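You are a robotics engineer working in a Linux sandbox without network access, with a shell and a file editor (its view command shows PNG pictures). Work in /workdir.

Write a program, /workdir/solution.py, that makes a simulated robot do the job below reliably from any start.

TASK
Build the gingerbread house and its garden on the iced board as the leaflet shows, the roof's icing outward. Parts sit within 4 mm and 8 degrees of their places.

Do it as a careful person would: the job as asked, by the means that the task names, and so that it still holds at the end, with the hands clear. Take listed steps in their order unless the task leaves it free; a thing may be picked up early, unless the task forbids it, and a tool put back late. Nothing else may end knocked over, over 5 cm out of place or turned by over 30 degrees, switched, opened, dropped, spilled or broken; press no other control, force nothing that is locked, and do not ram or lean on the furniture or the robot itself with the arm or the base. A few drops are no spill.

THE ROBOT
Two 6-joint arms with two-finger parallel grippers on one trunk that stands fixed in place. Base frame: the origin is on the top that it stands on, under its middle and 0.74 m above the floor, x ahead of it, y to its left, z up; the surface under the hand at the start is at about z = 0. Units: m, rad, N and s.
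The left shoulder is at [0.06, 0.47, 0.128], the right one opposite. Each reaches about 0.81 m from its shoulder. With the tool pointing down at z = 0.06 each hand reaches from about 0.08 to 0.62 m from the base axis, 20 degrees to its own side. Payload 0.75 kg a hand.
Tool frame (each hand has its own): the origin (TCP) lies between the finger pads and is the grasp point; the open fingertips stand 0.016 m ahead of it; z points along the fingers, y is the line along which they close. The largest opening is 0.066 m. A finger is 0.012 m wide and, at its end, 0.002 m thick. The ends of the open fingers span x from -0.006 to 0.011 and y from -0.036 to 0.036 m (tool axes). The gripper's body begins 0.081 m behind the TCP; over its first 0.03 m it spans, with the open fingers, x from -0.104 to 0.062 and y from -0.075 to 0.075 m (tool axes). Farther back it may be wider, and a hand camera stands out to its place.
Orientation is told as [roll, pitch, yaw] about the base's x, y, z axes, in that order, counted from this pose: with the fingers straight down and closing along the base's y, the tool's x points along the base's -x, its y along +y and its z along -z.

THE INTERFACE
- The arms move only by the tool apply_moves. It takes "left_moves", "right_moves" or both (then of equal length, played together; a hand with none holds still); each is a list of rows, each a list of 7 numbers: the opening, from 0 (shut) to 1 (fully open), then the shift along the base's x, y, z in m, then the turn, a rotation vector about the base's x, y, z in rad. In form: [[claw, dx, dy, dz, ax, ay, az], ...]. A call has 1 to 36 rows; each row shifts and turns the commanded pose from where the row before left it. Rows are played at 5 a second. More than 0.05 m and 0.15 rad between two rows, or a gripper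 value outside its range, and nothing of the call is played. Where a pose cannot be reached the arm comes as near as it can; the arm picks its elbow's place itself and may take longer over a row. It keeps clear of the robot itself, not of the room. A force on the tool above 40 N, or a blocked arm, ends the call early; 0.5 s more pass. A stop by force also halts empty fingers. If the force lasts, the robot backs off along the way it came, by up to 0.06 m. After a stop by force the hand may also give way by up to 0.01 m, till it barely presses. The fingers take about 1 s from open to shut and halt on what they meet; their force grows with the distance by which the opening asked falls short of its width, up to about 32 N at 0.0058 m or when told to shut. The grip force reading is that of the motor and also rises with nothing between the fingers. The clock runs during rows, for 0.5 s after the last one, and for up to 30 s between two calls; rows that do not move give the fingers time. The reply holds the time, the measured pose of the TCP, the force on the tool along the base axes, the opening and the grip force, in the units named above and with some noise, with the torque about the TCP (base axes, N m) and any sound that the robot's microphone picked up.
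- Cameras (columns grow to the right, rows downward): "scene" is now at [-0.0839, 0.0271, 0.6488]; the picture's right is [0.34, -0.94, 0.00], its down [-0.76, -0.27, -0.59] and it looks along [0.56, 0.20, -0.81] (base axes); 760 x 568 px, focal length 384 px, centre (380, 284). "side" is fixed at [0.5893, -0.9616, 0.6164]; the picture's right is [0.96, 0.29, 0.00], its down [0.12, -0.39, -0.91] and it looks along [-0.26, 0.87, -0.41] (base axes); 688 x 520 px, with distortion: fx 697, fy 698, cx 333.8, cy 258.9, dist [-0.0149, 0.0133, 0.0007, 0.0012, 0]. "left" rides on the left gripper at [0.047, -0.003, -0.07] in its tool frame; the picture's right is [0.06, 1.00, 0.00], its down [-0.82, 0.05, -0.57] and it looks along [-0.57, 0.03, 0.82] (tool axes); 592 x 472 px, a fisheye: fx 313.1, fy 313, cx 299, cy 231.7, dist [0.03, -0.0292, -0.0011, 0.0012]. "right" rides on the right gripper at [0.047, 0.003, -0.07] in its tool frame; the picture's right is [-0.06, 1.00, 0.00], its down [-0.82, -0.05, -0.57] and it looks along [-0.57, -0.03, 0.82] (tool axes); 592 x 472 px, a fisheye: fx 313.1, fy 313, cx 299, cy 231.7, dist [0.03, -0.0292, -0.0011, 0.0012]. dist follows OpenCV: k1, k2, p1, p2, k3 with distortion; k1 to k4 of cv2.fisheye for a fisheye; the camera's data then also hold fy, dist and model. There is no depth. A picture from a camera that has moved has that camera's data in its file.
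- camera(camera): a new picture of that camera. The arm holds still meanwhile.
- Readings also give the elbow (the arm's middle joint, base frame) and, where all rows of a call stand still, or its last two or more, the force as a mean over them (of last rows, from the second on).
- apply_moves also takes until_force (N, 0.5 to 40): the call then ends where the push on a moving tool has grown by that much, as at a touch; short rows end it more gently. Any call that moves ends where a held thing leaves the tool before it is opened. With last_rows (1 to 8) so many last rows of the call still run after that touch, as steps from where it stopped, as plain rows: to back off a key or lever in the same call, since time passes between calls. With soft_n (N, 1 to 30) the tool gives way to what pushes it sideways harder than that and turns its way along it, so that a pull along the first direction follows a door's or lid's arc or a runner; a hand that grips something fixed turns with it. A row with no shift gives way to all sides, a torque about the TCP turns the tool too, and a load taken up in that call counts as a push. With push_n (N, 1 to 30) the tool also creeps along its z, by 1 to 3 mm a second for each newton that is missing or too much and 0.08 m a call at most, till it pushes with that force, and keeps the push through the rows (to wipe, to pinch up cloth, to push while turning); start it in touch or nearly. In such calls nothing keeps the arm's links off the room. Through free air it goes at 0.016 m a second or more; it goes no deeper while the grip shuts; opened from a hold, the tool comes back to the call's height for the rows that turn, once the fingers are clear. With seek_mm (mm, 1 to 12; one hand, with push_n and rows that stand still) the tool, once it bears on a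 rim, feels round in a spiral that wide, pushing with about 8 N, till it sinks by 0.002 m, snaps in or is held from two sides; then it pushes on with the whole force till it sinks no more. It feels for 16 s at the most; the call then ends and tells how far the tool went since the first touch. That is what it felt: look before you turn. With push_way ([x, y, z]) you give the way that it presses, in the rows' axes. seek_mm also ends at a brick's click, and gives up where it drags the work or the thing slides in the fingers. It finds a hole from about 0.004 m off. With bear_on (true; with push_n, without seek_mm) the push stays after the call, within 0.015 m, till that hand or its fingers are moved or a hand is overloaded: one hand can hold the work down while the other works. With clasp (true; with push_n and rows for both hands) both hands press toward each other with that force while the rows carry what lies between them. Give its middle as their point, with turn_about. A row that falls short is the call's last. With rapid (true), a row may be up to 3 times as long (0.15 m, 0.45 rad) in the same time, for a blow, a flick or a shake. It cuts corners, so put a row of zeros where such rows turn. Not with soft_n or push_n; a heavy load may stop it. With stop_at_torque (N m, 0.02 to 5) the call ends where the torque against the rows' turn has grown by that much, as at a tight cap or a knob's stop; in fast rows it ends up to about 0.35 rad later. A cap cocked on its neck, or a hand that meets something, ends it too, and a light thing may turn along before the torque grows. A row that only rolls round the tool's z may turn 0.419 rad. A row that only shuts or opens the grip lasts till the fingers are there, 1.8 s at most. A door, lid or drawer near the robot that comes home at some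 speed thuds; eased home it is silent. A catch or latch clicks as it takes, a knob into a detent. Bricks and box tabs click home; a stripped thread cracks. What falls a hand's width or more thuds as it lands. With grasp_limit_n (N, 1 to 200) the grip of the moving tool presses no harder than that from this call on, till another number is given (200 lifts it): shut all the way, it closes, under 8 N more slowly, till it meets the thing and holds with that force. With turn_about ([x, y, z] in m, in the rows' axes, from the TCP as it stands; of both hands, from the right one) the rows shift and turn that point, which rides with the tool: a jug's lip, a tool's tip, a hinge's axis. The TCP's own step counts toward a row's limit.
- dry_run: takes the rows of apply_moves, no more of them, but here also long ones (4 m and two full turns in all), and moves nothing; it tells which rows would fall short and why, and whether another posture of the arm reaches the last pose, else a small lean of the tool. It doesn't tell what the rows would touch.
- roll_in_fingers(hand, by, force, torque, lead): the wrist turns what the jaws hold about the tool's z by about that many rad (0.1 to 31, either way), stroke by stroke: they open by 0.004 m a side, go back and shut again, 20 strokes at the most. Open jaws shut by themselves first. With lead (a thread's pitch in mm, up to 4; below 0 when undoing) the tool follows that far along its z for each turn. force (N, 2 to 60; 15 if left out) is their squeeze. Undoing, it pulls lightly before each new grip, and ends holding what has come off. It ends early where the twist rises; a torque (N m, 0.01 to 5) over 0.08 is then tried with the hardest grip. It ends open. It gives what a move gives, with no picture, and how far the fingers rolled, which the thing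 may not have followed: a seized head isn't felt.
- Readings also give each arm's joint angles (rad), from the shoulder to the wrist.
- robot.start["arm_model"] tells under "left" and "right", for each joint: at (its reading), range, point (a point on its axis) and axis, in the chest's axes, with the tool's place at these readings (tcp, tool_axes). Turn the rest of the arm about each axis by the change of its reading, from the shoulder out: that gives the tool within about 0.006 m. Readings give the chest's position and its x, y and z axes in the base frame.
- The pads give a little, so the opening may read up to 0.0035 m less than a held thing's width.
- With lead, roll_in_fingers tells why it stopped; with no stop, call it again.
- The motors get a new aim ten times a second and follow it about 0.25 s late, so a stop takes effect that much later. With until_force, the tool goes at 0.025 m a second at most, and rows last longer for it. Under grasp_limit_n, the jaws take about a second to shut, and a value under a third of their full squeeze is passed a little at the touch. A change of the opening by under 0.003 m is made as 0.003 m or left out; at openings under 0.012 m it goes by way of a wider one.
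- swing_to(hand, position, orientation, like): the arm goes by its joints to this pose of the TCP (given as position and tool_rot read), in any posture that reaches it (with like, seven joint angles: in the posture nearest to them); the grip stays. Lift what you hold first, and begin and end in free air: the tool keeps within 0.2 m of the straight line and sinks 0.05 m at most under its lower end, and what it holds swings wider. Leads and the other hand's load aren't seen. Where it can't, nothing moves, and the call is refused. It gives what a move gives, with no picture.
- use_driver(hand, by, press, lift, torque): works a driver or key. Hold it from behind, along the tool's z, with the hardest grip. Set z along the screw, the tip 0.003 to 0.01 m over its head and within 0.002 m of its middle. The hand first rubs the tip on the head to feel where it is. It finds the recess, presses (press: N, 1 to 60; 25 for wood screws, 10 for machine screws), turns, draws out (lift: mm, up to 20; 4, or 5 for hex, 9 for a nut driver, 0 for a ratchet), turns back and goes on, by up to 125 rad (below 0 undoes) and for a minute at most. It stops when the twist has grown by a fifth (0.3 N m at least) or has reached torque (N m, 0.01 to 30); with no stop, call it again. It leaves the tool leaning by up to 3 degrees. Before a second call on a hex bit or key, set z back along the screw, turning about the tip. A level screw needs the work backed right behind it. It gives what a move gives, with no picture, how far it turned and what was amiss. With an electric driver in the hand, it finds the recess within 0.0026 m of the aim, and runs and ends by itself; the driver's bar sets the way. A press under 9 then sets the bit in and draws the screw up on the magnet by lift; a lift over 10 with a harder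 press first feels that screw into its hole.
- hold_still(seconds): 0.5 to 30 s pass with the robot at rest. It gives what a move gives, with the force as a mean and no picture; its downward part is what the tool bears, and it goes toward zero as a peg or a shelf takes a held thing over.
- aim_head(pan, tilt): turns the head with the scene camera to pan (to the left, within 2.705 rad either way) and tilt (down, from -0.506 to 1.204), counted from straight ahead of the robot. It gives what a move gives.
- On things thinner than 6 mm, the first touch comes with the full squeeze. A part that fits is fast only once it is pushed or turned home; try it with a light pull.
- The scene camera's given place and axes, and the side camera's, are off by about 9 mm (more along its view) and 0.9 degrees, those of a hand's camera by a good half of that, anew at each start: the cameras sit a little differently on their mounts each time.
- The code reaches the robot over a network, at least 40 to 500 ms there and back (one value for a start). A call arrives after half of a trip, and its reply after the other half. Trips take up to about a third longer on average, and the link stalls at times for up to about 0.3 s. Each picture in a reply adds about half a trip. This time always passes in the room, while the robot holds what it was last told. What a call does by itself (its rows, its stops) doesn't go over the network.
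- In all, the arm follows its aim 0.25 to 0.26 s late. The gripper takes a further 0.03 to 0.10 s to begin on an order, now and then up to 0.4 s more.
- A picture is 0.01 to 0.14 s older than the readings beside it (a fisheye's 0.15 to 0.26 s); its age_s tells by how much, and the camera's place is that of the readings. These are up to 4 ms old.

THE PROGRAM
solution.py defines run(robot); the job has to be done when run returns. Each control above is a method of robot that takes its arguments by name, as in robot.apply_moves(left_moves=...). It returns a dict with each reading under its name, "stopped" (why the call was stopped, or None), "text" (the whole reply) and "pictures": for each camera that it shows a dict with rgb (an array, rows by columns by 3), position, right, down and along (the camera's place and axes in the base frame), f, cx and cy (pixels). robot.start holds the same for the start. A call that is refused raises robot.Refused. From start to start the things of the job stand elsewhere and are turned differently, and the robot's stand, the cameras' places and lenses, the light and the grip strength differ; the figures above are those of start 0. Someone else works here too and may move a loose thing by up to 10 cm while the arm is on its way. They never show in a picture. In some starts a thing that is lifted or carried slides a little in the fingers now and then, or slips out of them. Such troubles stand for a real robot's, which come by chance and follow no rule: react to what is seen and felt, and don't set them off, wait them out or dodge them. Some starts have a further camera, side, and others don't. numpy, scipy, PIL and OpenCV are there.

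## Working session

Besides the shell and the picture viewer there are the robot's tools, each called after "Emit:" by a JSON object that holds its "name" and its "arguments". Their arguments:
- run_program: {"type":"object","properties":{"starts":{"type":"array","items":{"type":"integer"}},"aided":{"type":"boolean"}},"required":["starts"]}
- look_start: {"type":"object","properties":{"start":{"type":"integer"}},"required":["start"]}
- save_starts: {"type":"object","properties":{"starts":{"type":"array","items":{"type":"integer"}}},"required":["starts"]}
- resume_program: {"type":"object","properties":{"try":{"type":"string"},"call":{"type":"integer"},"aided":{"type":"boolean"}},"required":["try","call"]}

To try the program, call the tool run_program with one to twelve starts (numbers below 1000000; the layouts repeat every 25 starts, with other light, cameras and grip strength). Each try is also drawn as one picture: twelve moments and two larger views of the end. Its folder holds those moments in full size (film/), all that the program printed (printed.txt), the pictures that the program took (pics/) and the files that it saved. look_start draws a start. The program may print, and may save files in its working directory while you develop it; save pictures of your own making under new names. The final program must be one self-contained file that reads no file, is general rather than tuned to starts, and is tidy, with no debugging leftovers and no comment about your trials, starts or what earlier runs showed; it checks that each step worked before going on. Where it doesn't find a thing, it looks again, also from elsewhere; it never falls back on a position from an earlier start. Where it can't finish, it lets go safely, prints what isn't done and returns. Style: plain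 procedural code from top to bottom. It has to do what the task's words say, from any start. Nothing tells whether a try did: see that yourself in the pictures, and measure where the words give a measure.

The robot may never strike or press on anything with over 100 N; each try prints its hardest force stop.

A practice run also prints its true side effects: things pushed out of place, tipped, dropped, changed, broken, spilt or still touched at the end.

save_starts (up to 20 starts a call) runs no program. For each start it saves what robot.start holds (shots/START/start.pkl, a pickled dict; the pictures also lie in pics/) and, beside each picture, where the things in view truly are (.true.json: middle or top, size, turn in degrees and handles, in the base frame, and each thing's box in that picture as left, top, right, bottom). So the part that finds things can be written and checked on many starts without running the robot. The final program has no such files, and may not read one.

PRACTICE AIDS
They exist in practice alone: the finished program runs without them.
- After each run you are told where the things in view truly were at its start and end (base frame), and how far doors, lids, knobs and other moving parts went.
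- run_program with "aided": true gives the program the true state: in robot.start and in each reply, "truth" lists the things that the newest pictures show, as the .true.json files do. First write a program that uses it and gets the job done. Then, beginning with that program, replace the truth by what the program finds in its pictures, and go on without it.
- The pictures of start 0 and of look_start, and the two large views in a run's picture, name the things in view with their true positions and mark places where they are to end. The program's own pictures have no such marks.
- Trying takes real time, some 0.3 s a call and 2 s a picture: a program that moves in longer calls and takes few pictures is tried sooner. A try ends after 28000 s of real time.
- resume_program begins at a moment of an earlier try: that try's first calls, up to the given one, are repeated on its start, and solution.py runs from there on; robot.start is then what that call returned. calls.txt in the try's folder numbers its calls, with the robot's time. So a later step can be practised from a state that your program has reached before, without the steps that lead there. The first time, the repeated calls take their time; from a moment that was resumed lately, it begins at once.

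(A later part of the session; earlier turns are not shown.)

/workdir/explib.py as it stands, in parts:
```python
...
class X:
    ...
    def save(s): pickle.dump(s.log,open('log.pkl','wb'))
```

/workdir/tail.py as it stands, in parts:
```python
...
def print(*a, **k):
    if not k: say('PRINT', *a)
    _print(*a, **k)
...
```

View /workdir/v/a.png

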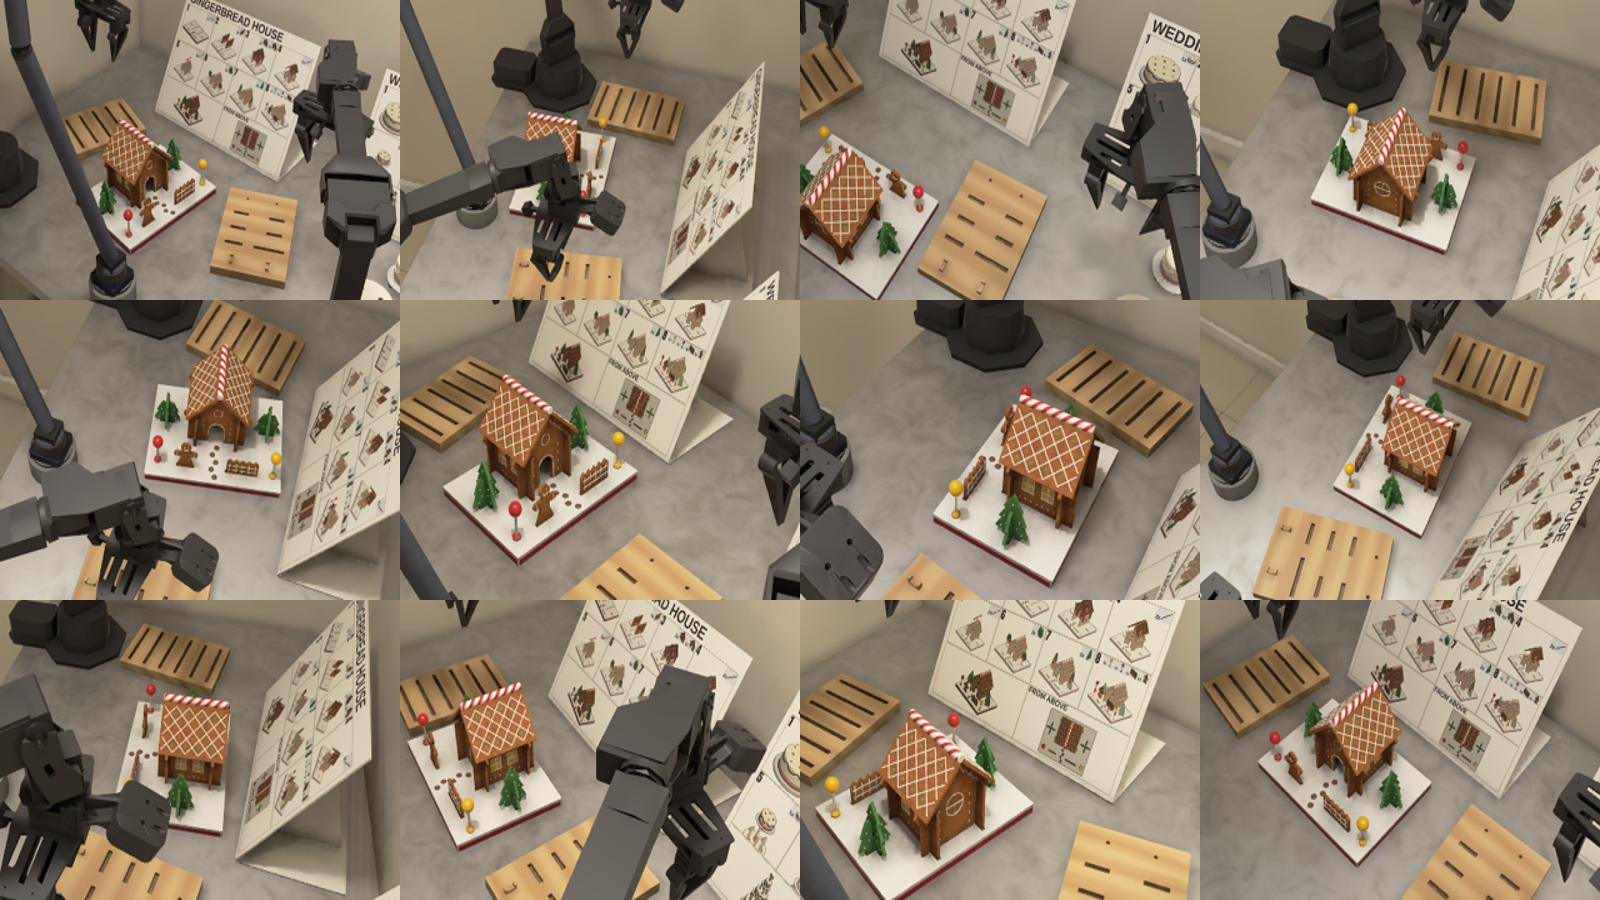

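Emit:
{"name": "run_program", "arguments": {"starts": [270000,281001,292002,303004,314005,325008,336009,347015,358017,369018,380020,391022], "aided": false}}

```text
start 270000: the program ran to its end; ended at 1521 s after 692 calls; force stops 0; side effects: none; picture: runs/044_start270000/film.png
truly, at the start (base frame, m): iced house board middle [0.227, 0.148, 0.008], turned 93.0 degrees; gingerbread side wall middle [0.245, 0.432, 0.048], turned -83.0 degrees; gingerbread roof panel middle [0.325, 0.442, 0.05], turned -83.0 degrees; gingerbread door gable middle [0.404, 0.452, 0.07], turned -83.0 degrees; lower tree half middle [0.341, -0.083, 0.042], turned -91.0 degrees; pointed tree half middle [0.386, -0.083, 0.051], turned -91.0 degrees; gingerbread side wall middle [0.285, 0.437, 0.048], turned -83.0 degrees; gingerbread roof panel middle [0.364, 0.447, 0.05], turned -83.0 degrees; gingerbread window gable middle [0.444, 0.458, 0.07], turned -83.0 degrees; lower tree half middle [0.34, -0.167, 0.042], turned -91.0 degrees; pointed tree half middle [0.385, -0.167, 0.051], turned -91.0 degrees; gingerbread man middle [0.296, -0.08, 0.047], turned -91.0 degrees; gingerbread fence middle [0.295, -0.16, 0.034], turned -91.0 degrees; lollipop middle [0.382, 0.071, 0.009], turned 118.0 degrees; lollipop middle [0.494, -0.142, 0.009], turned 35.0 degrees; striped candy stick middle [0.246, -0.124, 0.03], turned -91.0 degrees
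truly, at the end (base frame, m): iced house board middle [0.228, 0.148, 0.008], turned 93.0 degrees; gingerbread side wall middle [0.198, 0.102, 0.048], turned -177.0 degrees; gingerbread roof panel middle [0.198, 0.112, 0.114], turned 3.0 degrees; gingerbread door gable middle [0.238, 0.148, 0.078], turned 93.0 degrees; lower tree half middle [0.214, 0.04, 0.037], turned -87.0 degrees; pointed tree half middle [0.215, 0.04, 0.054], turned -178.0 degrees; gingerbread side wall middle [0.194, 0.188, 0.048], turned -177.0 degrees; gingerbread roof panel middle [0.194, 0.178, 0.114], turned -177.0 degrees; gingerbread window gable middle [0.153, 0.143, 0.078], turned -87.0 degrees; lower tree half middle [0.202, 0.253, 0.037], turned -86.0 degrees; pointed tree half middle [0.202, 0.252, 0.054], turned -177.0 degrees; gingerbread man middle [0.305, 0.093, 0.043], turned 94.0 degrees; gingerbread fence middle [0.299, 0.209, 0.03], turned -87.0 degrees; lollipop middle [0.306, 0.036, 0.043], turned 28.0 degrees; lollipop middle [0.292, 0.274, 0.043], turned -123.0 degrees; striped candy stick middle [0.194, 0.145, 0.149], turned 3.0 degrees
lower tree half: it didn't go in
pointed tree half: the fingers didn't get around it
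yellow lollipop: it didn't go in
The house and its garden are built.

start 281001: the program ran to its end; ended at 1611 s after 696 calls; force stops 0; side effects: none; picture: runs/044_start281001/film.png
truly, at the start (base frame, m): iced house board middle [0.327, 0.157, 0.008], turned -88.0 degrees; gingerbread side wall middle [0.238, 0.461, 0.048], turned -101.0 degrees; gingerbread roof panel middle [0.317, 0.446, 0.05], turned -101.0 degrees; gingerbread door gable middle [0.395, 0.431, 0.07], turned -101.0 degrees; lower tree half middle [0.231, -0.088, 0.042], turned -87.0 degrees; pointed tree half middle [0.276, -0.085, 0.051], turned -87.0 degrees; gingerbread side wall middle [0.278, 0.454, 0.048], turned -101.0 degrees; gingerbread roof panel middle [0.356, 0.439, 0.05], turned -101.0 degrees; gingerbread window gable middle [0.435, 0.424, 0.07], turned -101.0 degrees; lower tree half middle [0.235, -0.171, 0.042], turned -87.0 degrees; pointed tree half middle [0.28, -0.169, 0.051], turned -87.0 degrees; gingerbread man middle [0.186, -0.088, 0.047], turned -87.0 degrees; gingerbread fence middle [0.19, -0.168, 0.034], turned -87.0 degrees; lollipop middle [0.452, 0.044, 0.009], turned -146.0 degrees; lollipop middle [0.186, -0.248, 0.009], turned -173.0 degrees; striped candy stick middle [0.138, -0.134, 0.03], turned -87.0 degrees
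truly, at the end (base frame, m): iced house board middle [0.327, 0.157, 0.008], turned -88.0 degrees; gingerbread side wall middle [0.357, 0.201, 0.048], turned -178.0 degrees; gingerbread roof panel middle [0.358, 0.191, 0.114], turned -178.0 degrees; gingerbread door gable middle [0.315, 0.156, 0.078], turned 92.0 degrees; lower tree half middle [0.344, 0.265, 0.037], turned -88.0 degrees; pointed tree half middle [0.344, 0.264, 0.054], turned 2.0 degrees; gingerbread side wall middle [0.36, 0.116, 0.048], turned -178.0 degrees; gingerbread roof panel middle [0.36, 0.124, 0.114], turned 2.0 degrees; gingerbread window gable middle [0.402, 0.159, 0.078], turned 92.0 degrees; lower tree half middle [0.35, 0.052, 0.037], turned 91.0 degrees; pointed tree half middle [0.35, 0.051, 0.054], turned 2.0 degrees; gingerbread man middle [0.249, 0.213, 0.043], turned -88.0 degrees; gingerbread fence middle [0.254, 0.097, 0.03], turned 92.0 degrees; lollipop middle [0.252, 0.27, 0.043], turned 41.0 degrees; lollipop middle [0.258, 0.034, 0.043], turned 73.0 degrees; striped candy stick middle [0.36, 0.158, 0.149], turned -178.0 degrees
lower tree half: it didn't go in
fence: it didn't go in
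The house and its garden are built.

start 292002: the program ran to its end; ended at 1569 s after 699 calls; force stops 0; side effects: none; picture: runs/044_start292002/film.png
truly, at the start (base frame, m): iced house board middle [0.289, 0.166, 0.008], turned -89.0 degrees; gingerbread side wall middle [0.256, 0.419, 0.048], turned -84.0 degrees; gingerbread roof panel middle [0.335, 0.428, 0.05], turned -84.0 degrees; gingerbread door gable middle [0.415, 0.436, 0.07], turned -84.0 degrees; lower tree half middle [0.319, -0.075, 0.042], turned -90.0 degrees; pointed tree half middle [0.364, -0.075, 0.051], turned -90.0 degrees; gingerbread side wall middle [0.295, 0.423, 0.048], turned -84.0 degrees; gingerbread roof panel middle [0.375, 0.432, 0.05], turned -84.0 degrees; gingerbread window gable middle [0.454, 0.441, 0.07], turned -84.0 degrees; lower tree half middle [0.319, -0.159, 0.042], turned -90.0 degrees; pointed tree half middle [0.364, -0.159, 0.051], turned -90.0 degrees; gingerbread man middle [0.274, -0.073, 0.047], turned -90.0 degrees; gingerbread fence middle [0.274, -0.153, 0.034], turned -90.0 degrees; lollipop middle [0.15, -0.108, 0.009], turned 97.0 degrees; lollipop middle [0.429, -0.025, 0.009], turned -106.0 degrees; striped candy stick middle [0.224, -0.117, 0.03], turned -90.0 degrees
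truly, at the end (base frame, m): iced house board middle [0.29, 0.166, 0.008], turned -89.0 degrees; gingerbread side wall middle [0.321, 0.21, 0.048], turned -180.0 degrees; gingerbread roof panel middle [0.322, 0.2, 0.115], turned -180.0 degrees; gingerbread door gable middle [0.279, 0.166, 0.078], turned -89.0 degrees; lower tree half middle [0.308, 0.273, 0.037], turned -89.0 degrees; pointed tree half middle [0.309, 0.272, 0.054], turned -179.0 degrees; gingerbread side wall middle [0.322, 0.123, 0.048], turned 0.0 degrees; gingerbread roof panel middle [0.321, 0.133, 0.115], turned 0.0 degrees; gingerbread window gable middle [0.364, 0.167, 0.078], turned -90.0 degrees; lower tree half middle [0.311, 0.06, 0.037], turned 91.0 degrees; pointed tree half middle [0.311, 0.059, 0.054], turned 1.0 degrees; gingerbread man middle [0.213, 0.223, 0.043], turned -89.0 degrees; gingerbread fence middle [0.216, 0.108, 0.03], turned 90.0 degrees; lollipop middle [0.217, 0.281, 0.043], turned -25.0 degrees; lollipop middle [0.219, 0.044, 0.043], turned -119.0 degrees; striped candy stick middle [0.32, 0.166, 0.149], turned -180.0 degrees
lower tree half: the fingers didn't get around it
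gingerbread man: the fingers didn't get around it
The house and its garden are built.

start 303004: the program ran to its end; ended at 2065 s after 886 calls; force stops 0; side effects: none; picture: runs/044_start303004/film.png
truly, at the start (base frame, m): iced house board middle [0.261, 0.147, 0.008], turned -19.0 degrees; gingerbread side wall middle [0.198, 0.409, 0.048], turned -78.0 degrees; gingerbread roof panel middle [0.276, 0.425, 0.05], turned -78.0 degrees; gingerbread door gable middle [0.354, 0.442, 0.07], turned -78.0 degrees; lower tree half middle [0.317, -0.087, 0.042], turned -95.0 degrees; pointed tree half middle [0.362, -0.091, 0.051], turned -95.0 degrees; gingerbread side wall middle [0.237, 0.417, 0.048], turned -78.0 degrees; gingerbread roof panel middle [0.315, 0.434, 0.05], turned -78.0 degrees; gingerbread window gable middle [0.393, 0.45, 0.07], turned -78.0 degrees; lower tree half middle [0.31, -0.171, 0.042], turned -95.0 degrees; pointed tree half middle [0.354, -0.175, 0.051], turned -95.0 degrees; gingerbread man middle [0.272, -0.082, 0.047], turned -95.0 degrees; gingerbread fence middle [0.265, -0.161, 0.034], turned -95.0 degrees; lollipop middle [0.466, 0.206, 0.009], turned -36.0 degrees; lollipop middle [0.465, 0.122, 0.009], turned -116.0 degrees; striped candy stick middle [0.218, -0.121, 0.03], turned -95.0 degrees
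truly, at the end (base frame, m): iced house board middle [0.261, 0.147, 0.008], turned -19.0 degrees; gingerbread side wall middle [0.231, 0.191, 0.048], turned -109.0 degrees; gingerbread roof panel middle [0.24, 0.187, 0.114], turned -109.0 degrees; gingerbread door gable middle [0.258, 0.137, 0.078], turned 161.0 degrees; lower tree half middle [0.165, 0.199, 0.037], turned -18.0 degrees; pointed tree half middle [0.166, 0.198, 0.054], turned 72.0 degrees; gingerbread side wall middle [0.312, 0.163, 0.048], turned 71.0 degrees; gingerbread roof panel middle [0.303, 0.166, 0.114], turned 71.0 degrees; gingerbread window gable middle [0.286, 0.218, 0.078], turned 161.0 degrees; lower tree half middle [0.368, 0.132, 0.037], turned 161.0 degrees; pointed tree half middle [0.369, 0.132, 0.054], turned -109.0 degrees; gingerbread man middle [0.181, 0.095, 0.043], turned -18.0 degrees; gingerbread fence middle [0.291, 0.059, 0.03], turned -18.0 degrees; lollipop middle [0.128, 0.116, 0.043], turned -141.0 degrees; lollipop middle [0.354, 0.04, 0.043], turned 2.0 degrees; striped candy stick middle [0.272, 0.177, 0.149], turned -109.0 degrees
side wall: it didn't go in
gingerbread man: it didn't go in
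red lollipop: it didn't go in
The house and its garden are built.

start 314005: the program ran to its end; ended at 1367 s after 642 calls; force stops 0; side effects: none; picture: runs/044_start314005/film.png
truly, at the start (base frame, m): iced house board middle [0.303, 0.16, 0.008], turned -86.0 degrees; gingerbread side wall middle [0.236, 0.464, 0.048], turned -93.0 degrees; gingerbread roof panel middle [0.316, 0.46, 0.05], turned -93.0 degrees; gingerbread door gable middle [0.396, 0.456, 0.07], turned -93.0 degrees; lower tree half middle [0.291, -0.12, 0.042], turned -68.0 degrees; pointed tree half middle [0.332, -0.102, 0.051], turned -68.0 degrees; gingerbread side wall middle [0.276, 0.462, 0.048], turned -93.0 degrees; gingerbread roof panel middle [0.356, 0.458, 0.05], turned -93.0 degrees; gingerbread window gable middle [0.436, 0.455, 0.07], turned -93.0 degrees; lower tree half middle [0.323, -0.197, 0.042], turned -68.0 degrees; pointed tree half middle [0.364, -0.18, 0.051], turned -68.0 degrees; gingerbread man middle [0.248, -0.135, 0.047], turned -68.0 degrees; gingerbread fence middle [0.279, -0.209, 0.034], turned -68.0 degrees; lollipop middle [0.457, -0.189, 0.009], turned 12.0 degrees; lollipop middle [0.437, 0.042, 0.009], turned 144.0 degrees; striped candy stick middle [0.219, -0.195, 0.03], turned -68.0 degrees
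truly, at the end (base frame, m): iced house board middle [0.303, 0.16, 0.008], turned -86.0 degrees; gingerbread side wall middle [0.333, 0.205, 0.048], turned -176.0 degrees; gingerbread roof panel middle [0.333, 0.195, 0.114], turned -176.0 degrees; gingerbread door gable middle [0.292, 0.158, 0.078], turned 94.0 degrees; lower tree half middle [0.315, 0.268, 0.037], turned -86.0 degrees; pointed tree half middle [0.315, 0.269, 0.054], turned 4.0 degrees; gingerbread side wall middle [0.339, 0.119, 0.048], turned -176.0 degrees; gingerbread roof panel middle [0.338, 0.128, 0.114], turned 4.0 degrees; gingerbread window gable middle [0.38, 0.165, 0.078], turned 94.0 degrees; lower tree half middle [0.331, 0.054, 0.037], turned 94.0 degrees; pointed tree half middle [0.331, 0.055, 0.054], turned 4.0 degrees; gingerbread man middle [0.225, 0.212, 0.043], turned -86.0 degrees; gingerbread fence middle [0.234, 0.097, 0.03], turned 94.0 degrees; lollipop middle [0.223, 0.27, 0.043], turned -85.0 degrees; lollipop middle [0.241, 0.033, 0.043], turned -17.0 degrees; striped candy stick middle [0.338, 0.162, 0.149], turned -176.0 degrees
The house and its garden are built.

start 325008: the program ran to its end; ended at 1656 s after 644 calls; force stops 0; side effects: none; picture: runs/044_start325008/film.png
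truly, at the start (base frame, m): iced house board middle [0.345, 0.188, 0.008], turned -92.0 degrees; gingerbread side wall middle [0.233, 0.514, 0.048], turned -112.0 degrees; gingerbread roof panel middle [0.307, 0.483, 0.05], turned -112.0 degrees; gingerbread door gable middle [0.381, 0.453, 0.07], turned -112.0 degrees; lower tree half middle [0.311, -0.031, 0.042], turned -90.0 degrees; pointed tree half middle [0.356, -0.031, 0.051], turned -90.0 degrees; gingerbread side wall middle [0.27, 0.499, 0.048], turned -112.0 degrees; gingerbread roof panel middle [0.344, 0.468, 0.05], turned -112.0 degrees; gingerbread window gable middle [0.418, 0.438, 0.07], turned -112.0 degrees; lower tree half middle [0.311, -0.115, 0.042], turned -90.0 degrees; pointed tree half middle [0.356, -0.115, 0.051], turned -90.0 degrees; gingerbread man middle [0.266, -0.03, 0.047], turned -90.0 degrees; gingerbread fence middle [0.266, -0.11, 0.034], turned -90.0 degrees; lollipop middle [0.486, -0.119, 0.009], turned -10.0 degrees; lollipop middle [0.138, -0.027, 0.009], turned -18.0 degrees; striped candy stick middle [0.216, -0.074, 0.03], turned -90.0 degrees
truly, at the end (base frame, m): iced house board middle [0.345, 0.188, 0.008], turned -92.0 degrees; gingerbread side wall middle [0.377, 0.231, 0.048], turned 178.0 degrees; gingerbread roof panel middle [0.378, 0.22, 0.114], turned 178.0 degrees; gingerbread door gable middle [0.333, 0.188, 0.078], turned -92.0 degrees; lower tree half middle [0.368, 0.294, 0.037], turned -92.0 degrees; pointed tree half middle [0.368, 0.294, 0.054], turned -2.0 degrees; gingerbread side wall middle [0.375, 0.143, 0.048], turned -1.0 degrees; gingerbread roof panel middle [0.376, 0.153, 0.114], turned -2.0 degrees; gingerbread window gable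 middle [0.419, 0.186, 0.078], turned 88.0 degrees; lower tree half middle [0.361, 0.081, 0.037], turned -94.0 degrees; pointed tree half middle [0.362, 0.08, 0.054], turned -3.0 degrees; gingerbread man middle [0.272, 0.248, 0.043], turned -92.0 degrees; gingerbread fence middle [0.269, 0.131, 0.03], turned 88.0 degrees; lollipop middle [0.277, 0.306, 0.043], turned -106.0 degrees; lollipop middle [0.269, 0.068, 0.043], turned 167.0 degrees; striped candy stick middle [0.376, 0.187, 0.149], turned -2.0 degrees
The house and its garden are built.

start 336009: the program ran to its end; ended at 1285 s after 626 calls; force stops 0; side effects: none; picture: runs/044_start336009/film.png
truly, at the start (base frame, m): iced house board middle [0.33, 0.137, 0.008], turned -90.0 degrees; gingerbread side wall middle [0.233, 0.452, 0.048], turned -114.0 degrees; gingerbread roof panel middle [0.307, 0.42, 0.05], turned -114.0 degrees; gingerbread door gable middle [0.38, 0.388, 0.07], turned -114.0 degrees; lower tree half middle [0.33, -0.063, 0.042], turned -90.0 degrees; pointed tree half middle [0.375, -0.063, 0.051], turned -90.0 degrees; gingerbread side wall middle [0.27, 0.436, 0.048], turned -114.0 degrees; gingerbread roof panel middle [0.343, 0.404, 0.05], turned -114.0 degrees; gingerbread window gable middle [0.417, 0.372, 0.07], turned -114.0 degrees; lower tree half middle [0.33, -0.147, 0.042], turned -90.0 degrees; pointed tree half middle [0.375, -0.147, 0.051], turned -92.0 degrees; gingerbread man middle [0.285, -0.061, 0.047], turned -90.0 degrees; gingerbread fence middle [0.285, -0.141, 0.034], turned -90.0 degrees; lollipop middle [0.185, 0.057, 0.009], turned 170.0 degrees; lollipop middle [0.386, -0.199, 0.02], turned 178.0 degrees; striped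 candy stick middle [0.235, -0.105, 0.03], turned -90.0 degrees
truly, at the end (base frame, m): iced house board middle [0.33, 0.137, 0.008], turned -90.0 degrees; gingerbread side wall middle [0.363, 0.179, 0.048], turned 179.0 degrees; gingerbread roof panel middle [0.363, 0.17, 0.114], turned 180.0 degrees; gingerbread door gable middle [0.319, 0.137, 0.078], turned 90.0 degrees; lower tree half middle [0.351, 0.243, 0.037], turned -91.0 degrees; pointed tree half middle [0.351, 0.244, 0.054], turned 179.0 degrees; gingerbread side wall middle [0.361, 0.094, 0.048], turned 179.0 degrees; gingerbread roof panel middle [0.363, 0.104, 0.115], turned 0.0 degrees; gingerbread window gable middle [0.405, 0.137, 0.078], turned -90.0 degrees; lower tree half middle [0.349, 0.029, 0.037], turned -90.0 degrees; pointed tree half middle [0.35, 0.03, 0.054], turned -1.0 degrees; gingerbread man middle [0.254, 0.196, 0.043], turned -90.0 degrees; gingerbread fence middle [0.254, 0.079, 0.03], turned 90.0 degrees; lollipop middle [0.259, 0.253, 0.043], turned 13.0 degrees; lollipop middle [0.257, 0.015, 0.043], turned 121.0 degrees; striped candy stick middle [0.361, 0.137, 0.149], turned 180.0 degrees
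gingerbread man: it didn't go in
The house and its garden are built.

start 347015: the program ran to its end; ended at 1533 s after 679 calls; force stops 0; side effects: none; picture: runs/044_start347015/film.png
truly, at the start (base frame, m): iced house board middle [0.338, 0.135, 0.008], turned -89.0 degrees; gingerbread side wall middle [0.22, 0.409, 0.048], turned -95.0 degrees; gingerbread roof panel middle [0.3, 0.402, 0.05], turned -95.0 degrees; gingerbread door gable middle [0.38, 0.396, 0.07], turned -95.0 degrees; lower tree half middle [0.322, -0.082, 0.042], turned -93.0 degrees; pointed tree half middle [0.367, -0.084, 0.051], turned -93.0 degrees; gingerbread side wall middle [0.26, 0.405, 0.048], turned -95.0 degrees; gingerbread roof panel middle [0.34, 0.399, 0.05], turned -95.0 degrees; gingerbread window gable middle [0.42, 0.392, 0.07], turned -95.0 degrees; lower tree half middle [0.318, -0.166, 0.042], turned -93.0 degrees; pointed tree half middle [0.363, -0.168, 0.051], turned -93.0 degrees; gingerbread man middle [0.278, -0.078, 0.047], turned -93.0 degrees; gingerbread fence middle [0.274, -0.158, 0.034], turned -93.0 degrees; lollipop middle [0.169, -0.025, 0.009], turned 9.0 degrees; lollipop middle [0.393, -0.251, 0.009], turned -72.0 degrees; striped candy stick middle [0.226, -0.12, 0.03], turned -93.0 degrees
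truly, at the end (base frame, m): iced house board middle [0.338, 0.135, 0.008], turned -89.0 degrees; gingerbread side wall middle [0.369, 0.177, 0.048], turned -179.0 degrees; gingerbread roof panel middle [0.369, 0.168, 0.114], turned -180.0 degrees; gingerbread door gable middle [0.326, 0.135, 0.078], turned -89.0 degrees; lower tree half middle [0.357, 0.241, 0.037], turned -89.0 degrees; pointed tree half middle [0.356, 0.241, 0.054], turned 1.0 degrees; gingerbread side wall middle [0.37, 0.091, 0.048], turned 1.0 degrees; gingerbread roof panel middle [0.37, 0.102, 0.114], turned 0.0 degrees; gingerbread window gable middle [0.413, 0.135, 0.078], turned -90.0 degrees; lower tree half middle [0.358, 0.028, 0.037], turned 90.0 degrees; pointed tree half middle [0.358, 0.028, 0.054], turned 0.0 degrees; gingerbread man middle [0.262, 0.191, 0.043], turned -89.0 degrees; gingerbread fence middle [0.263, 0.075, 0.03], turned 90.0 degrees; lollipop middle [0.264, 0.249, 0.043], turned 148.0 degrees; lollipop middle [0.267, 0.011, 0.043], turned -35.0 degrees; striped candy stick middle [0.372, 0.135, 0.149], turned 0.0 degrees
side wall: it didn't go in
yellow lollipop: it didn't go in
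The house and its garden are built.

start 358017: the program ran to its end; ended at 1472 s after 705 calls; force stops 0; side effects: none; picture: runs/044_start358017/film.png
truly, at the start (base frame, m): iced house board middle [0.292, 0.142, 0.008], turned -88.0 degrees; gingerbread side wall middle [0.249, 0.481, 0.048], turned -106.0 degrees; gingerbread roof panel middle [0.326, 0.46, 0.05], turned -106.0 degrees; gingerbread door gable middle [0.403, 0.439, 0.07], turned -106.0 degrees; lower tree half middle [0.246, -0.078, 0.042], turned -83.0 degrees; pointed tree half middle [0.29, -0.073, 0.051], turned -83.0 degrees; gingerbread side wall middle [0.287, 0.471, 0.048], turned -106.0 degrees; gingerbread roof panel middle [0.364, 0.449, 0.05], turned -106.0 degrees; gingerbread window gable middle [0.442, 0.428, 0.07], turned -106.0 degrees; lower tree half middle [0.255, -0.161, 0.042], turned -83.0 degrees; pointed tree half middle [0.3, -0.156, 0.051], turned -83.0 degrees; gingerbread man middle [0.201, -0.081, 0.047], turned -83.0 degrees; gingerbread fence middle [0.21, -0.16, 0.034], turned -83.0 degrees; lollipop middle [0.309, 0.256, 0.025], turned -24.0 degrees; lollipop middle [0.406, -0.01, 0.009], turned -41.0 degrees; striped candy stick middle [0.156, -0.13, 0.03], turned -83.0 degrees
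truly, at the end (base frame, m): iced house board middle [0.292, 0.142, 0.008], turned -88.0 degrees; gingerbread side wall middle [0.322, 0.186, 0.048], turned 2.0 degrees; gingerbread roof panel middle [0.323, 0.176, 0.114], turned -177.0 degrees; gingerbread door gable middle [0.28, 0.14, 0.078], turned 92.0 degrees; lower tree half middle [0.309, 0.249, 0.037], turned -88.0 degrees; pointed tree half middle [0.308, 0.25, 0.054], turned 2.0 degrees; gingerbread side wall middle [0.324, 0.1, 0.048], turned 2.0 degrees; gingerbread roof panel middle [0.326, 0.109, 0.114], turned 3.0 degrees; gingerbread window gable middle [0.365, 0.144, 0.078], turned -88.0 degrees; lower tree half middle [0.315, 0.036, 0.037], turned 92.0 degrees; pointed tree half middle [0.315, 0.036, 0.054], turned 2.0 degrees; gingerbread man middle [0.216, 0.197, 0.043], turned -88.0 degrees; gingerbread fence middle [0.218, 0.082, 0.03], turned 92.0 degrees; lollipop middle [0.216, 0.256, 0.043], turned -70.0 degrees; lollipop middle [0.223, 0.017, 0.043], turned -61.0 degrees; striped candy stick middle [0.324, 0.142, 0.149], turned -177.0 degrees
pointed tree half: it catches on the parts below
red lollipop: the fingers missed it
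The house and its garden are built.

start 369018: the program ran to its end; ended at 1435 s after 666 calls; force stops 0; side effects: none; picture: runs/044_start369018/film.png
truly, at the start (base frame, m): iced house board middle [0.253, 0.166, 0.008], turned -23.0 degrees; gingerbread side wall middle [0.213, 0.449, 0.048], turned -95.0 degrees; gingerbread roof panel middle [0.293, 0.443, 0.05], turned -95.0 degrees; gingerbread door gable middle [0.372, 0.437, 0.07], turned -95.0 degrees; lower tree half middle [0.271, -0.074, 0.042], turned -103.0 degrees; pointed tree half middle [0.315, -0.084, 0.051], turned -103.0 degrees; gingerbread side wall middle [0.253, 0.446, 0.048], turned -95.0 degrees; gingerbread roof panel middle [0.333, 0.44, 0.05], turned -95.0 degrees; gingerbread window gable middle [0.412, 0.434, 0.07], turned -95.0 degrees; lower tree half middle [0.252, -0.156, 0.042], turned -103.0 degrees; pointed tree half middle [0.296, -0.165, 0.051], turned -103.0 degrees; gingerbread man middle [0.227, -0.062, 0.047], turned -103.0 degrees; gingerbread fence middle [0.21, -0.14, 0.034], turned -103.0 degrees; lollipop middle [0.085, 0.014, 0.009], turned -157.0 degrees; lollipop middle [0.482, -0.1, 0.009], turned 42.0 degrees; striped candy stick middle [0.169, -0.094, 0.03], turned -103.0 degrees
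truly, at the end (base frame, m): iced house board middle [0.253, 0.166, 0.008], turned -23.0 degrees; gingerbread side wall middle [0.226, 0.211, 0.048], turned -113.0 degrees; gingerbread roof panel middle [0.235, 0.209, 0.114], turned -113.0 degrees; gingerbread door gable middle [0.248, 0.156, 0.078], turned 157.0 degrees; lower tree half middle [0.163, 0.228, 0.037], turned -23.0 degrees; pointed tree half middle [0.163, 0.227, 0.054], turned -114.0 degrees; gingerbread side wall middle [0.306, 0.178, 0.048], turned 67.0 degrees; gingerbread roof panel middle [0.296, 0.183, 0.114], turned 67.0 degrees; gingerbread window gable middle [0.282, 0.235, 0.078], turned -23.0 degrees; lower tree half middle [0.36, 0.143, 0.037], turned 157.0 degrees; pointed tree half middle [0.361, 0.143, 0.054], turned -113.0 degrees; gingerbread man middle [0.171, 0.12, 0.043], turned -23.0 degrees; gingerbread fence middle [0.277, 0.075, 0.03], turned 157.0 degrees; lollipop middle [0.118, 0.145, 0.043], turned 32.0 degrees; lollipop middle [0.337, 0.052, 0.043], turned 95.0 degrees; striped candy stick middle [0.265, 0.195, 0.149], turned 67.0 degrees
The house and its garden are built.

start 380020: the program ran to its end; ended at 1576 s after 720 calls; force stops 0; side effects: none; picture: runs/044_start380020/film.png
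truly, at the start (base frame, m): iced house board middle [0.249, 0.161, 0.008], turned 170.0 degrees; gingerbread side wall middle [0.21, 0.424, 0.048], turned -87.0 degrees; gingerbread roof panel middle [0.29, 0.428, 0.05], turned -87.0 degrees; gingerbread door gable middle [0.37, 0.433, 0.07], turned -87.0 degrees; lower tree half middle [0.287, -0.09, 0.042], turned -78.0 degrees; pointed tree half middle [0.331, -0.081, 0.051], turned -78.0 degrees; gingerbread side wall middle [0.25, 0.426, 0.048], turned -87.0 degrees; gingerbread roof panel middle [0.33, 0.431, 0.05], turned -87.0 degrees; gingerbread window gable middle [0.41, 0.435, 0.07], turned -87.0 degrees; lower tree half middle [0.305, -0.172, 0.042], turned -78.0 degrees; pointed tree half middle [0.349, -0.163, 0.051], turned -78.0 degrees; gingerbread man middle [0.243, -0.097, 0.047], turned -78.0 degrees; gingerbread fence middle [0.259, -0.176, 0.034], turned -78.0 degrees; lollipop middle [0.465, 0.088, 0.009], turned 98.0 degrees; lollipop middle [0.267, 0.029, 0.009], turned 93.0 degrees; striped candy stick middle [0.203, -0.151, 0.03], turned -78.0 degrees
truly, at the end (base frame, m): iced house board middle [0.25, 0.161, 0.008], turned 170.0 degrees; gingerbread side wall middle [0.286, 0.122, 0.048], turned 81.0 degrees; gingerbread roof panel middle [0.277, 0.123, 0.114], turned 81.0 degrees; gingerbread door gable middle [0.251, 0.171, 0.078], turned 171.0 degrees; lower tree half middle [0.352, 0.122, 0.037], turned 170.0 degrees; pointed tree half middle [0.352, 0.123, 0.054], turned 80.0 degrees; gingerbread side wall middle [0.202, 0.135, 0.048], turned 81.0 degrees; gingerbread roof panel middle [0.211, 0.135, 0.114], turned -99.0 degrees; gingerbread window gable middle [0.237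, 0.086, 0.078], turned 171.0 degrees; lower tree half middle [0.142, 0.159, 0.037], turned -9.0 degrees; pointed tree half middle [0.141, 0.159, 0.054], turned 81.0 degrees; gingerbread man middle [0.32, 0.224, 0.043], turned 171.0 degrees; gingerbread fence middle [0.206, 0.245, 0.03], turned -9.0 degrees; lollipop middle [0.375, 0.213, 0.043], turned -46.0 degrees; lollipop middle [0.141, 0.251, 0.043], turned 32.0 degrees; striped candy stick middle [0.244, 0.129, 0.149], turned -99.0 degrees
The house and its garden are built.

start 391022: the program ran to its end; ended at 1657 s after 674 calls; force stops 0; side effects: none; picture: runs/044_start391022/film.png
truly, at the start (base frame, m): iced house board middle [0.342, 0.205, 0.008], turned 86.0 degrees; gingerbread side wall middle [0.198, 0.446, 0.048], turned -83.0 degrees; gingerbread roof panel middle [0.278, 0.455, 0.05], turned -83.0 degrees; gingerbread door gable middle [0.357, 0.464, 0.07], turned -83.0 degrees; lower tree half middle [0.306, -0.025, 0.042], turned -90.0 degrees; pointed tree half middle [0.351, -0.025, 0.051], turned -90.0 degrees; gingerbread side wall middle [0.238, 0.45, 0.048], turned -83.0 degrees; gingerbread roof panel middle [0.317, 0.46, 0.05], turned -83.0 degrees; gingerbread window gable middle [0.397, 0.469, 0.07], turned -83.0 degrees; lower tree half middle [0.306, -0.109, 0.042], turned -90.0 degrees; pointed tree half middle [0.351, -0.109, 0.051], turned -90.0 degrees; gingerbread man middle [0.26, -0.023, 0.047], turned -90.0 degrees; gingerbread fence middle [0.261, -0.103, 0.034], turned -90.0 degrees; lollipop middle [0.192, 0.066, 0.009], turned 162.0 degrees; lollipop middle [0.341, -0.17, 0.009], turned -82.0 degrees; striped candy stick middle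 [0.211, -0.067, 0.03], turned -90.0 degrees
truly, at the end (base frame, m): iced house board middle [0.342, 0.205, 0.008], turned 86.0 degrees; gingerbread side wall middle [0.308, 0.164, 0.048], turned -4.0 degrees; gingerbread roof panel middle [0.307, 0.173, 0.114], turned -4.0 degrees; gingerbread door gable middle [0.354, 0.204, 0.078], turned 86.0 degrees; lower tree half middle [0.314, 0.099, 0.037], turned 86.0 degrees; pointed tree half middle [0.313, 0.098, 0.054], turned 176.0 degrees; gingerbread side wall middle [0.314, 0.249, 0.048], turned -4.0 degrees; gingerbread roof panel middle [0.311, 0.24, 0.114], turned 176.0 degrees; gingerbread window gable middle [0.267, 0.21, 0.078], turned 86.0 degrees; lower tree half middle [0.328, 0.312, 0.037], turned -94.0 degrees; pointed tree half middle [0.327, 0.313, 0.054], turned 176.0 degrees; gingerbread man middle [0.413, 0.141, 0.043], turned 87.0 degrees; gingerbread fence middle [0.421, 0.257, 0.03], turned -94.0 degrees; lollipop middle [0.406, 0.084, 0.043], turned 73.0 degrees; lollipop middle [0.422, 0.322, 0.043], turned -71.0 degrees; striped candy stick middle [0.31, 0.207, 0.149], turned -4.0 degrees
The house and its garden are built.
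```

```bash
cd /workdir && cat > e044.txt <<'EOF'
270000: 228 148 93 | 198 102 48 -177 198 112 114 3 238 148 78 93 214 40 37 -87 215 40 54 -178 194 188 48 -177 194 178 114 -177 153 143 78 -87 202 253 37 -86 202 252 54 -177 305 93 43 94 299 209 30 -87 306 36 43 0 292 274 43 0 194 145 149 3
281001: 327 157 -88 | 357 201 48 -178 358 191 114 -178 315 156 78 92 344 265 37 -88 344 264 54 2 360 116 48 -178 360 124 114 2 402 159 78 92 350 52 37 91 350 51 54 2 249 213 43 -88 254 97 30 92 252 270 43 0 258 34 43 0 360 158 149 -178
292002: 290 166 -89 | 321 210 48 -180 322 200 115 -180 279 166 78 -89 308 273 37 -89 309 272 54 -179 322 123 48 0 321 133 115 0 364 167 78 -90 311 60 37 91 311 59 54 1 213 223 43 -89 216 108 30 90 217 281 43 0 219 44 43 0 320 166 149 -180
303004: 261 147 -19 | 231 191 48 -109 240 187 114 -109 258 137 78 161 165 199 37 -18 166 198 54 72 312 163 48 71 303 166 114 71 286 218 78 161 368 132 37 161 369 132 54 -109 181 95 43 -18 291 59 30 -18 128 116 43 0 354 40 43 0 272 177 149 -109
314005: 303 160 -86 | 333 205 48 -176 333 195 114 -176 292 158 78 94 315 268 37 -86 315 269 54 4 339 119 48 -176 338 128 114 4 380 165 78 94 331 54 37 94 331 55 54 4 225 212 43 -86 234 97 30 94 223 270 43 0 241 33 43 0 338 162 149 -176
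325008: 345 188 -92 | 377 231 48 178 378 220 114 178 333 188 78 -92 368 294 37 -92 368 294 54 -2 375 143 48 -1 376 153 114 -2 419 186 78 88 361 81 37 -94 362 80 54 -3 272 248 43 -92 269 131 30 88 277 306 43 0 269 68 43 0 376 187 149 -2
336009: 330 137 -90 | 363 179 48 179 363 170 114 180 319 137 78 90 351 243 37 -91 351 244 54 179 361 94 48 179 363 104 115 0 405 137 78 -90 349 29 37 -90 350 30 54 -1 254 196 43 -90 254 79 30 90 259 253 43 0 257 15 43 0 361 137 149 180
347015: 338 135 -89 | 369 177 48 -179 369 168 114 -180 326 135 78 -89 357 241 37 -89 356 241 54 1 370 91 48 1 370 102 114 0 413 135 78 -90 358 28 37 90 358 28 54 0 262 191 43 -89 263 75 30 90 264 249 43 0 267 11 43 0 372 135 149 0
358017: 292 142 -88 | 322 186 48 2 323 176 114 -177 280 140 78 92 309 249 37 -88 308 250 54 2 324 100 48 2 326 109 114 3 365 144 78 -88 315 36 37 92 315 36 54 2 216 197 43 -88 218 82 30 92 216 256 43 0 223 17 43 0 324 142 149 -177
369018: 253 166 -23 | 226 211 48 -113 235 209 114 -113 248 156 78 157 163 228 37 -23 163 227 54 -114 306 178 48 67 296 183 114 67 282 235 78 -23 360 143 37 157 361 143 54 -113 171 120 43 -23 277 75 30 157 118 145 43 0 337 52 43 0 265 195 149 67
380020: 250 161 170 | 286 122 48 81 277 123 114 81 251 171 78 171 352 122 37 170 352 123 54 80 202 135 48 81 211 135 114 -99 237 86 78 171 142 159 37 -9 141 159 54 81 320 224 43 171 206 245 30 -9 375 213 43 0 141 251 43 0 244 129 149 -99
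391022: 342 205 86 | 308 164 48 -4 307 173 114 -4 354 204 78 86 314 99 37 86 313 98 54 176 314 249 48 -4 311 240 114 176 267 210 78 86 328 312 37 -94 327 313 54 176 413 141 43 87 421 257 30 -94 406 84 43 0 422 322 43 0 310 207 149 -4
EOF
python3 me.py e044.txt
python3 - <<'EOF'
from PIL import Image
import glob
fs=sorted(glob.glob('/workdir/runs/044_*/'))
ims=[]
for f in fs:
    im=Image.open(sorted(glob.glob(f+'film/*.png'))[-1]); w,h=im.size
    ims.append(im.crop((int(w*.25),int(h*.25),int(w*.78),int(h*.8))).resize((400,300)))
o=Image.new('RGB',(1600,900))
for k,im in enumerate(ims): o.paste(im,(k%4*400,k//4*300))
o.save('/workdir/v/a.png')
EOF
cmp solution.py final_043.py && echo same; grep -c . runs/04[34]_*/printed.txt | head -30; head -30 runs/044_start358017/calls.txt
```

```text
270000 worst 2.4 mm (stick), worst turn 1 deg
281001 worst 1.9 mm (lolli), worst turn 1 deg
292002 worst 2.1 mm (stick), worst turn 1 deg
303004 worst 2.8 mm (pointed), worst turn 1 deg
314005 worst 3.1 mm (stick), worst turn 0 deg
325008 worst 1.9 mm (fence), worst turn 2 deg
336009 worst 1.4 mm (man), worst turn 1 deg
347015 worst 2.1 mm (stick), worst turn 1 deg
358017 worst 2.0 mm (window), worst turn 1 deg
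369018 worst 1.9 mm (lower), worst turn 1 deg
380020 worst 2.5 mm (lolli), worst turn 1 deg
391022 worst 2.5 mm (pointed), worst turn 1 deg
same
runs/043_start140012/printed.txt:1
runs/043_start151013/printed.txt:2
runs/043_start162023/printed.txt:1
runs/043_start173006/printed.txt:3
runs/043_start184010/printed.txt:4
runs/043_start195011/printed.txt:2
runs/043_start206014/printed.txt:1
runs/043_start217016/printed.txt:3
runs/043_start228019/printed.txt:2
runs/043_start239021/printed.txt:1
runs/043_start250007/printed.txt:3
runs/043_start261003/printed.txt:2
runs/044_start270000/printed.txt:4
runs/044_start281001/printed.txt:3
runs/044_start292002/printed.txt:3
runs/044_start303004/printed.txt:4
runs/044_start314005/printed.txt:1
runs/044_start325008/printed.txt:1
runs/044_start336009/printed.txt:2
runs/044_start347015/printed.txt:3
runs/044_start358017/printed.txt:3
runs/044_start369018/printed.txt:1
runs/044_start380020/printed.txt:1
runs/044_start391022/printed.txt:1
1 0.8 s swing_to
2 1.6 s swing_to
3 6.2 s apply_moves
4 7.6 s apply_moves
5 10.0 s apply_moves
6 10.1 s camera
7 13.1 s apply_moves
8 13.2 s camera
9 16.8 s apply_moves
10 17.0 s camera
11 24.9 s apply_moves
12 25.0 s camera
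13 33.6 s apply_moves
14 39.0 s apply_moves
15 39.0 s camera
16 47.8 s apply_moves
17 51.3 s apply_moves
18 51.4 s camera
19 58.0 s apply_moves
20 58.1 s camera
21 66.5 s apply_moves
22 70.5 s apply_moves
23 70.6 s camera
24 75.6 s apply_moves
25 75.7 s camera
26 80.8 s apply_moves
27 88.8 s apply_moves
28 91.3 s apply_moves
29 91.4 s camera
30 100.0 s apply_moves
```

View /workdir/v/a.png

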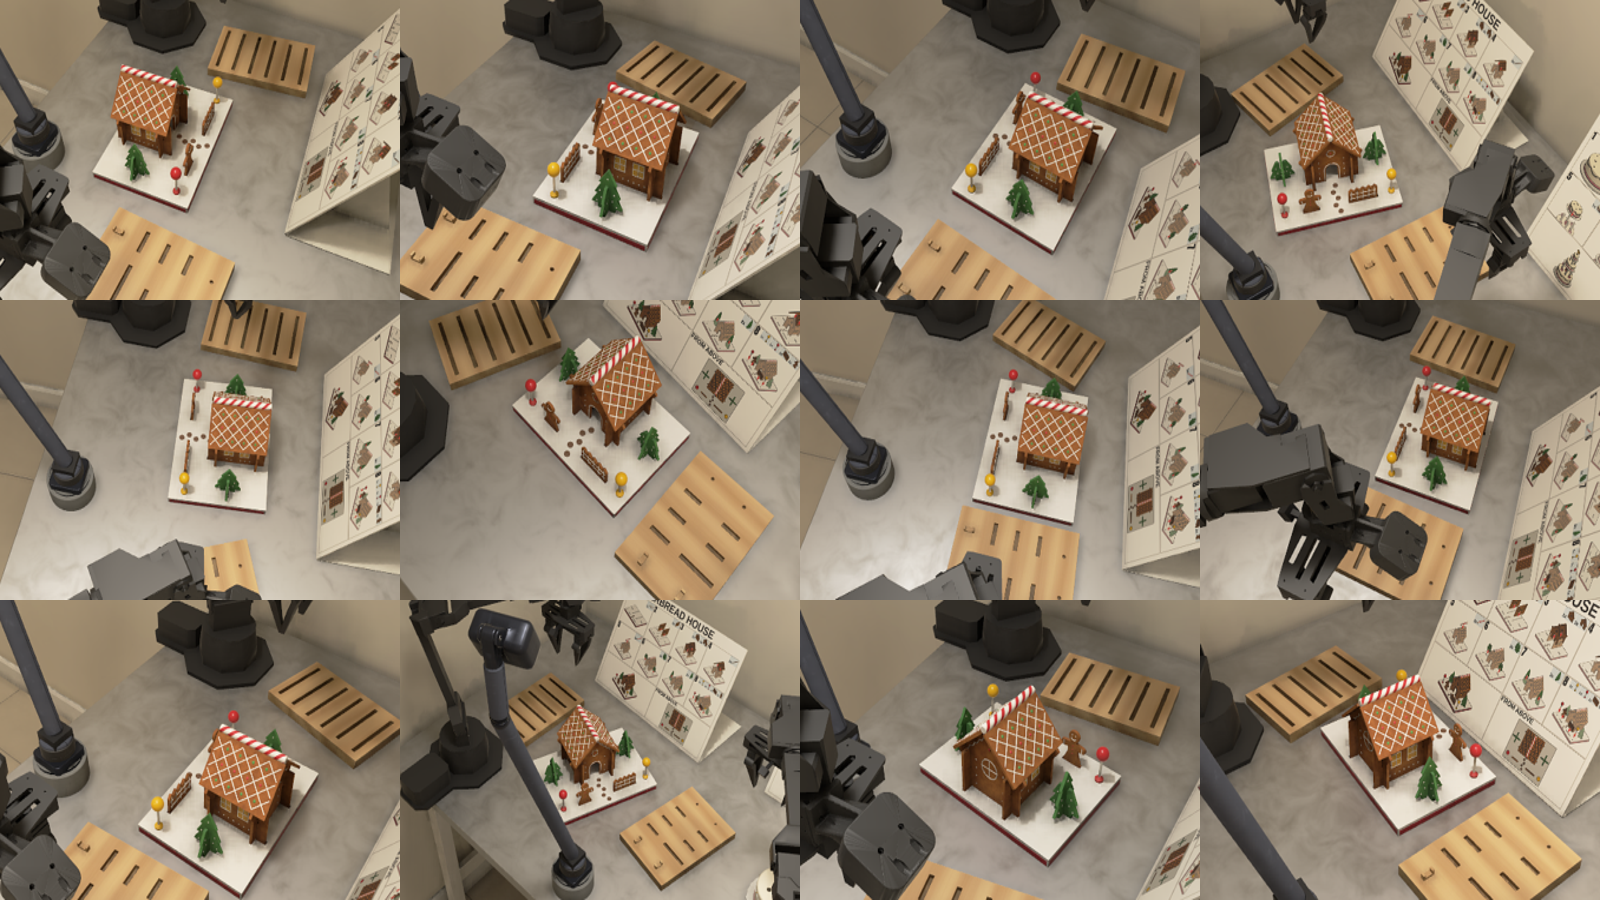

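```bash
cd /workdir && sed -n 1,40p solution.py && grep -n "#\|\"\"\"" solution.py | grep -i "start \|run \|trial\|tried\|earlier\|debug\|todo\|practice\|truth" ; grep -n "print(\|open(\|truth\|pickle\|time\.\|os\." solution.py; python3 -m pyflakes solution.py 2>&1 | head
```

```text
"""Build the gingerbread house and its garden on the iced board.

Every thing is known by its shape and is found by fitting that shape's edges to the pictures of the hand
cameras.  Lengths are in metres and angles in radians unless a name or a comment says otherwise; a pose
is a 4 x 4 matrix.
"""
from contextlib import suppress
from functools import cache
from itertools import product

import cv2
import numpy as np
from scipy.linalg import block_diag
from scipy.ndimage import gaussian_filter1d, map_coordinates
from scipy.spatial import cKDTree
from scipy.spatial.transform import Rotation

MM = 0.001
DEG = np.pi / 180
HANDS = ("left", "right")
inv = np.linalg.inv
norm = np.linalg.norm


class Record:
    """A bundle of named values."""

    def __init__(self, **values):
        vars(self).update(values)


class Trouble(Exception):
    """A step could not be done."""


class NoWay(Trouble):
    """An arm could not set out."""


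# ---------------------------------------------------------------- poses
2104:    """The holds by which a part can be taken, with room to spare if there are such; untried ones are preferred."""
2171:        print(f"{part.name}: {trouble}")
2224:        print(f"Stopped: {trouble}")
2230:    print("Not done: " + ", ".join(left_over) if left_over else "The house and its garden are built.")
python3.13: No module named pyflakes
```

```bash
cd /workdir && python3 - <<'EOF'
import ast,collections,re,glob
src=open('solution.py').read(); t=ast.parse(src)
used=collections.Counter(n.id for n in ast.walk(t) if isinstance(n,ast.Name) and isinstance(n.ctx,ast.Load))
defs=[n.name for n in t.body if isinstance(n,(ast.FunctionDef,ast.ClassDef))]
defs+=[x.id for n in t.body if isinstance(n,ast.Assign) for y in n.targets for x in ast.walk(y) if isinstance(x,ast.Name)]
defs+=[a.asname or a.name for n in t.body if isinstance(n,(ast.Import,ast.ImportFrom)) for a in n.names]
print('unused:',[d for d in defs if not used[d]], 'longest line',max(map(len,src.splitlines())))
c=collections.Counter(); tries=0
for f in glob.glob('runs/04[34]_*/printed.txt'):
    L=[l.split(': ',1)[1].strip() for l in open(f) if ': ' in l]; c.update(L); tries+=bool(L)
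print(tries,'tries with retries',sum(c.values()),dict(c))
EOF
for d in runs/04[34]_*; do cmp -s $d/solution.py solution.py || echo differs $d; done
```

```text
unused: ['run'] longest line 120
15 tries with retries 28 {"the fingers didn't get around it": 6, "it didn't go in": 20, 'it catches on the parts below': 1, 'the fingers missed it': 1}
```

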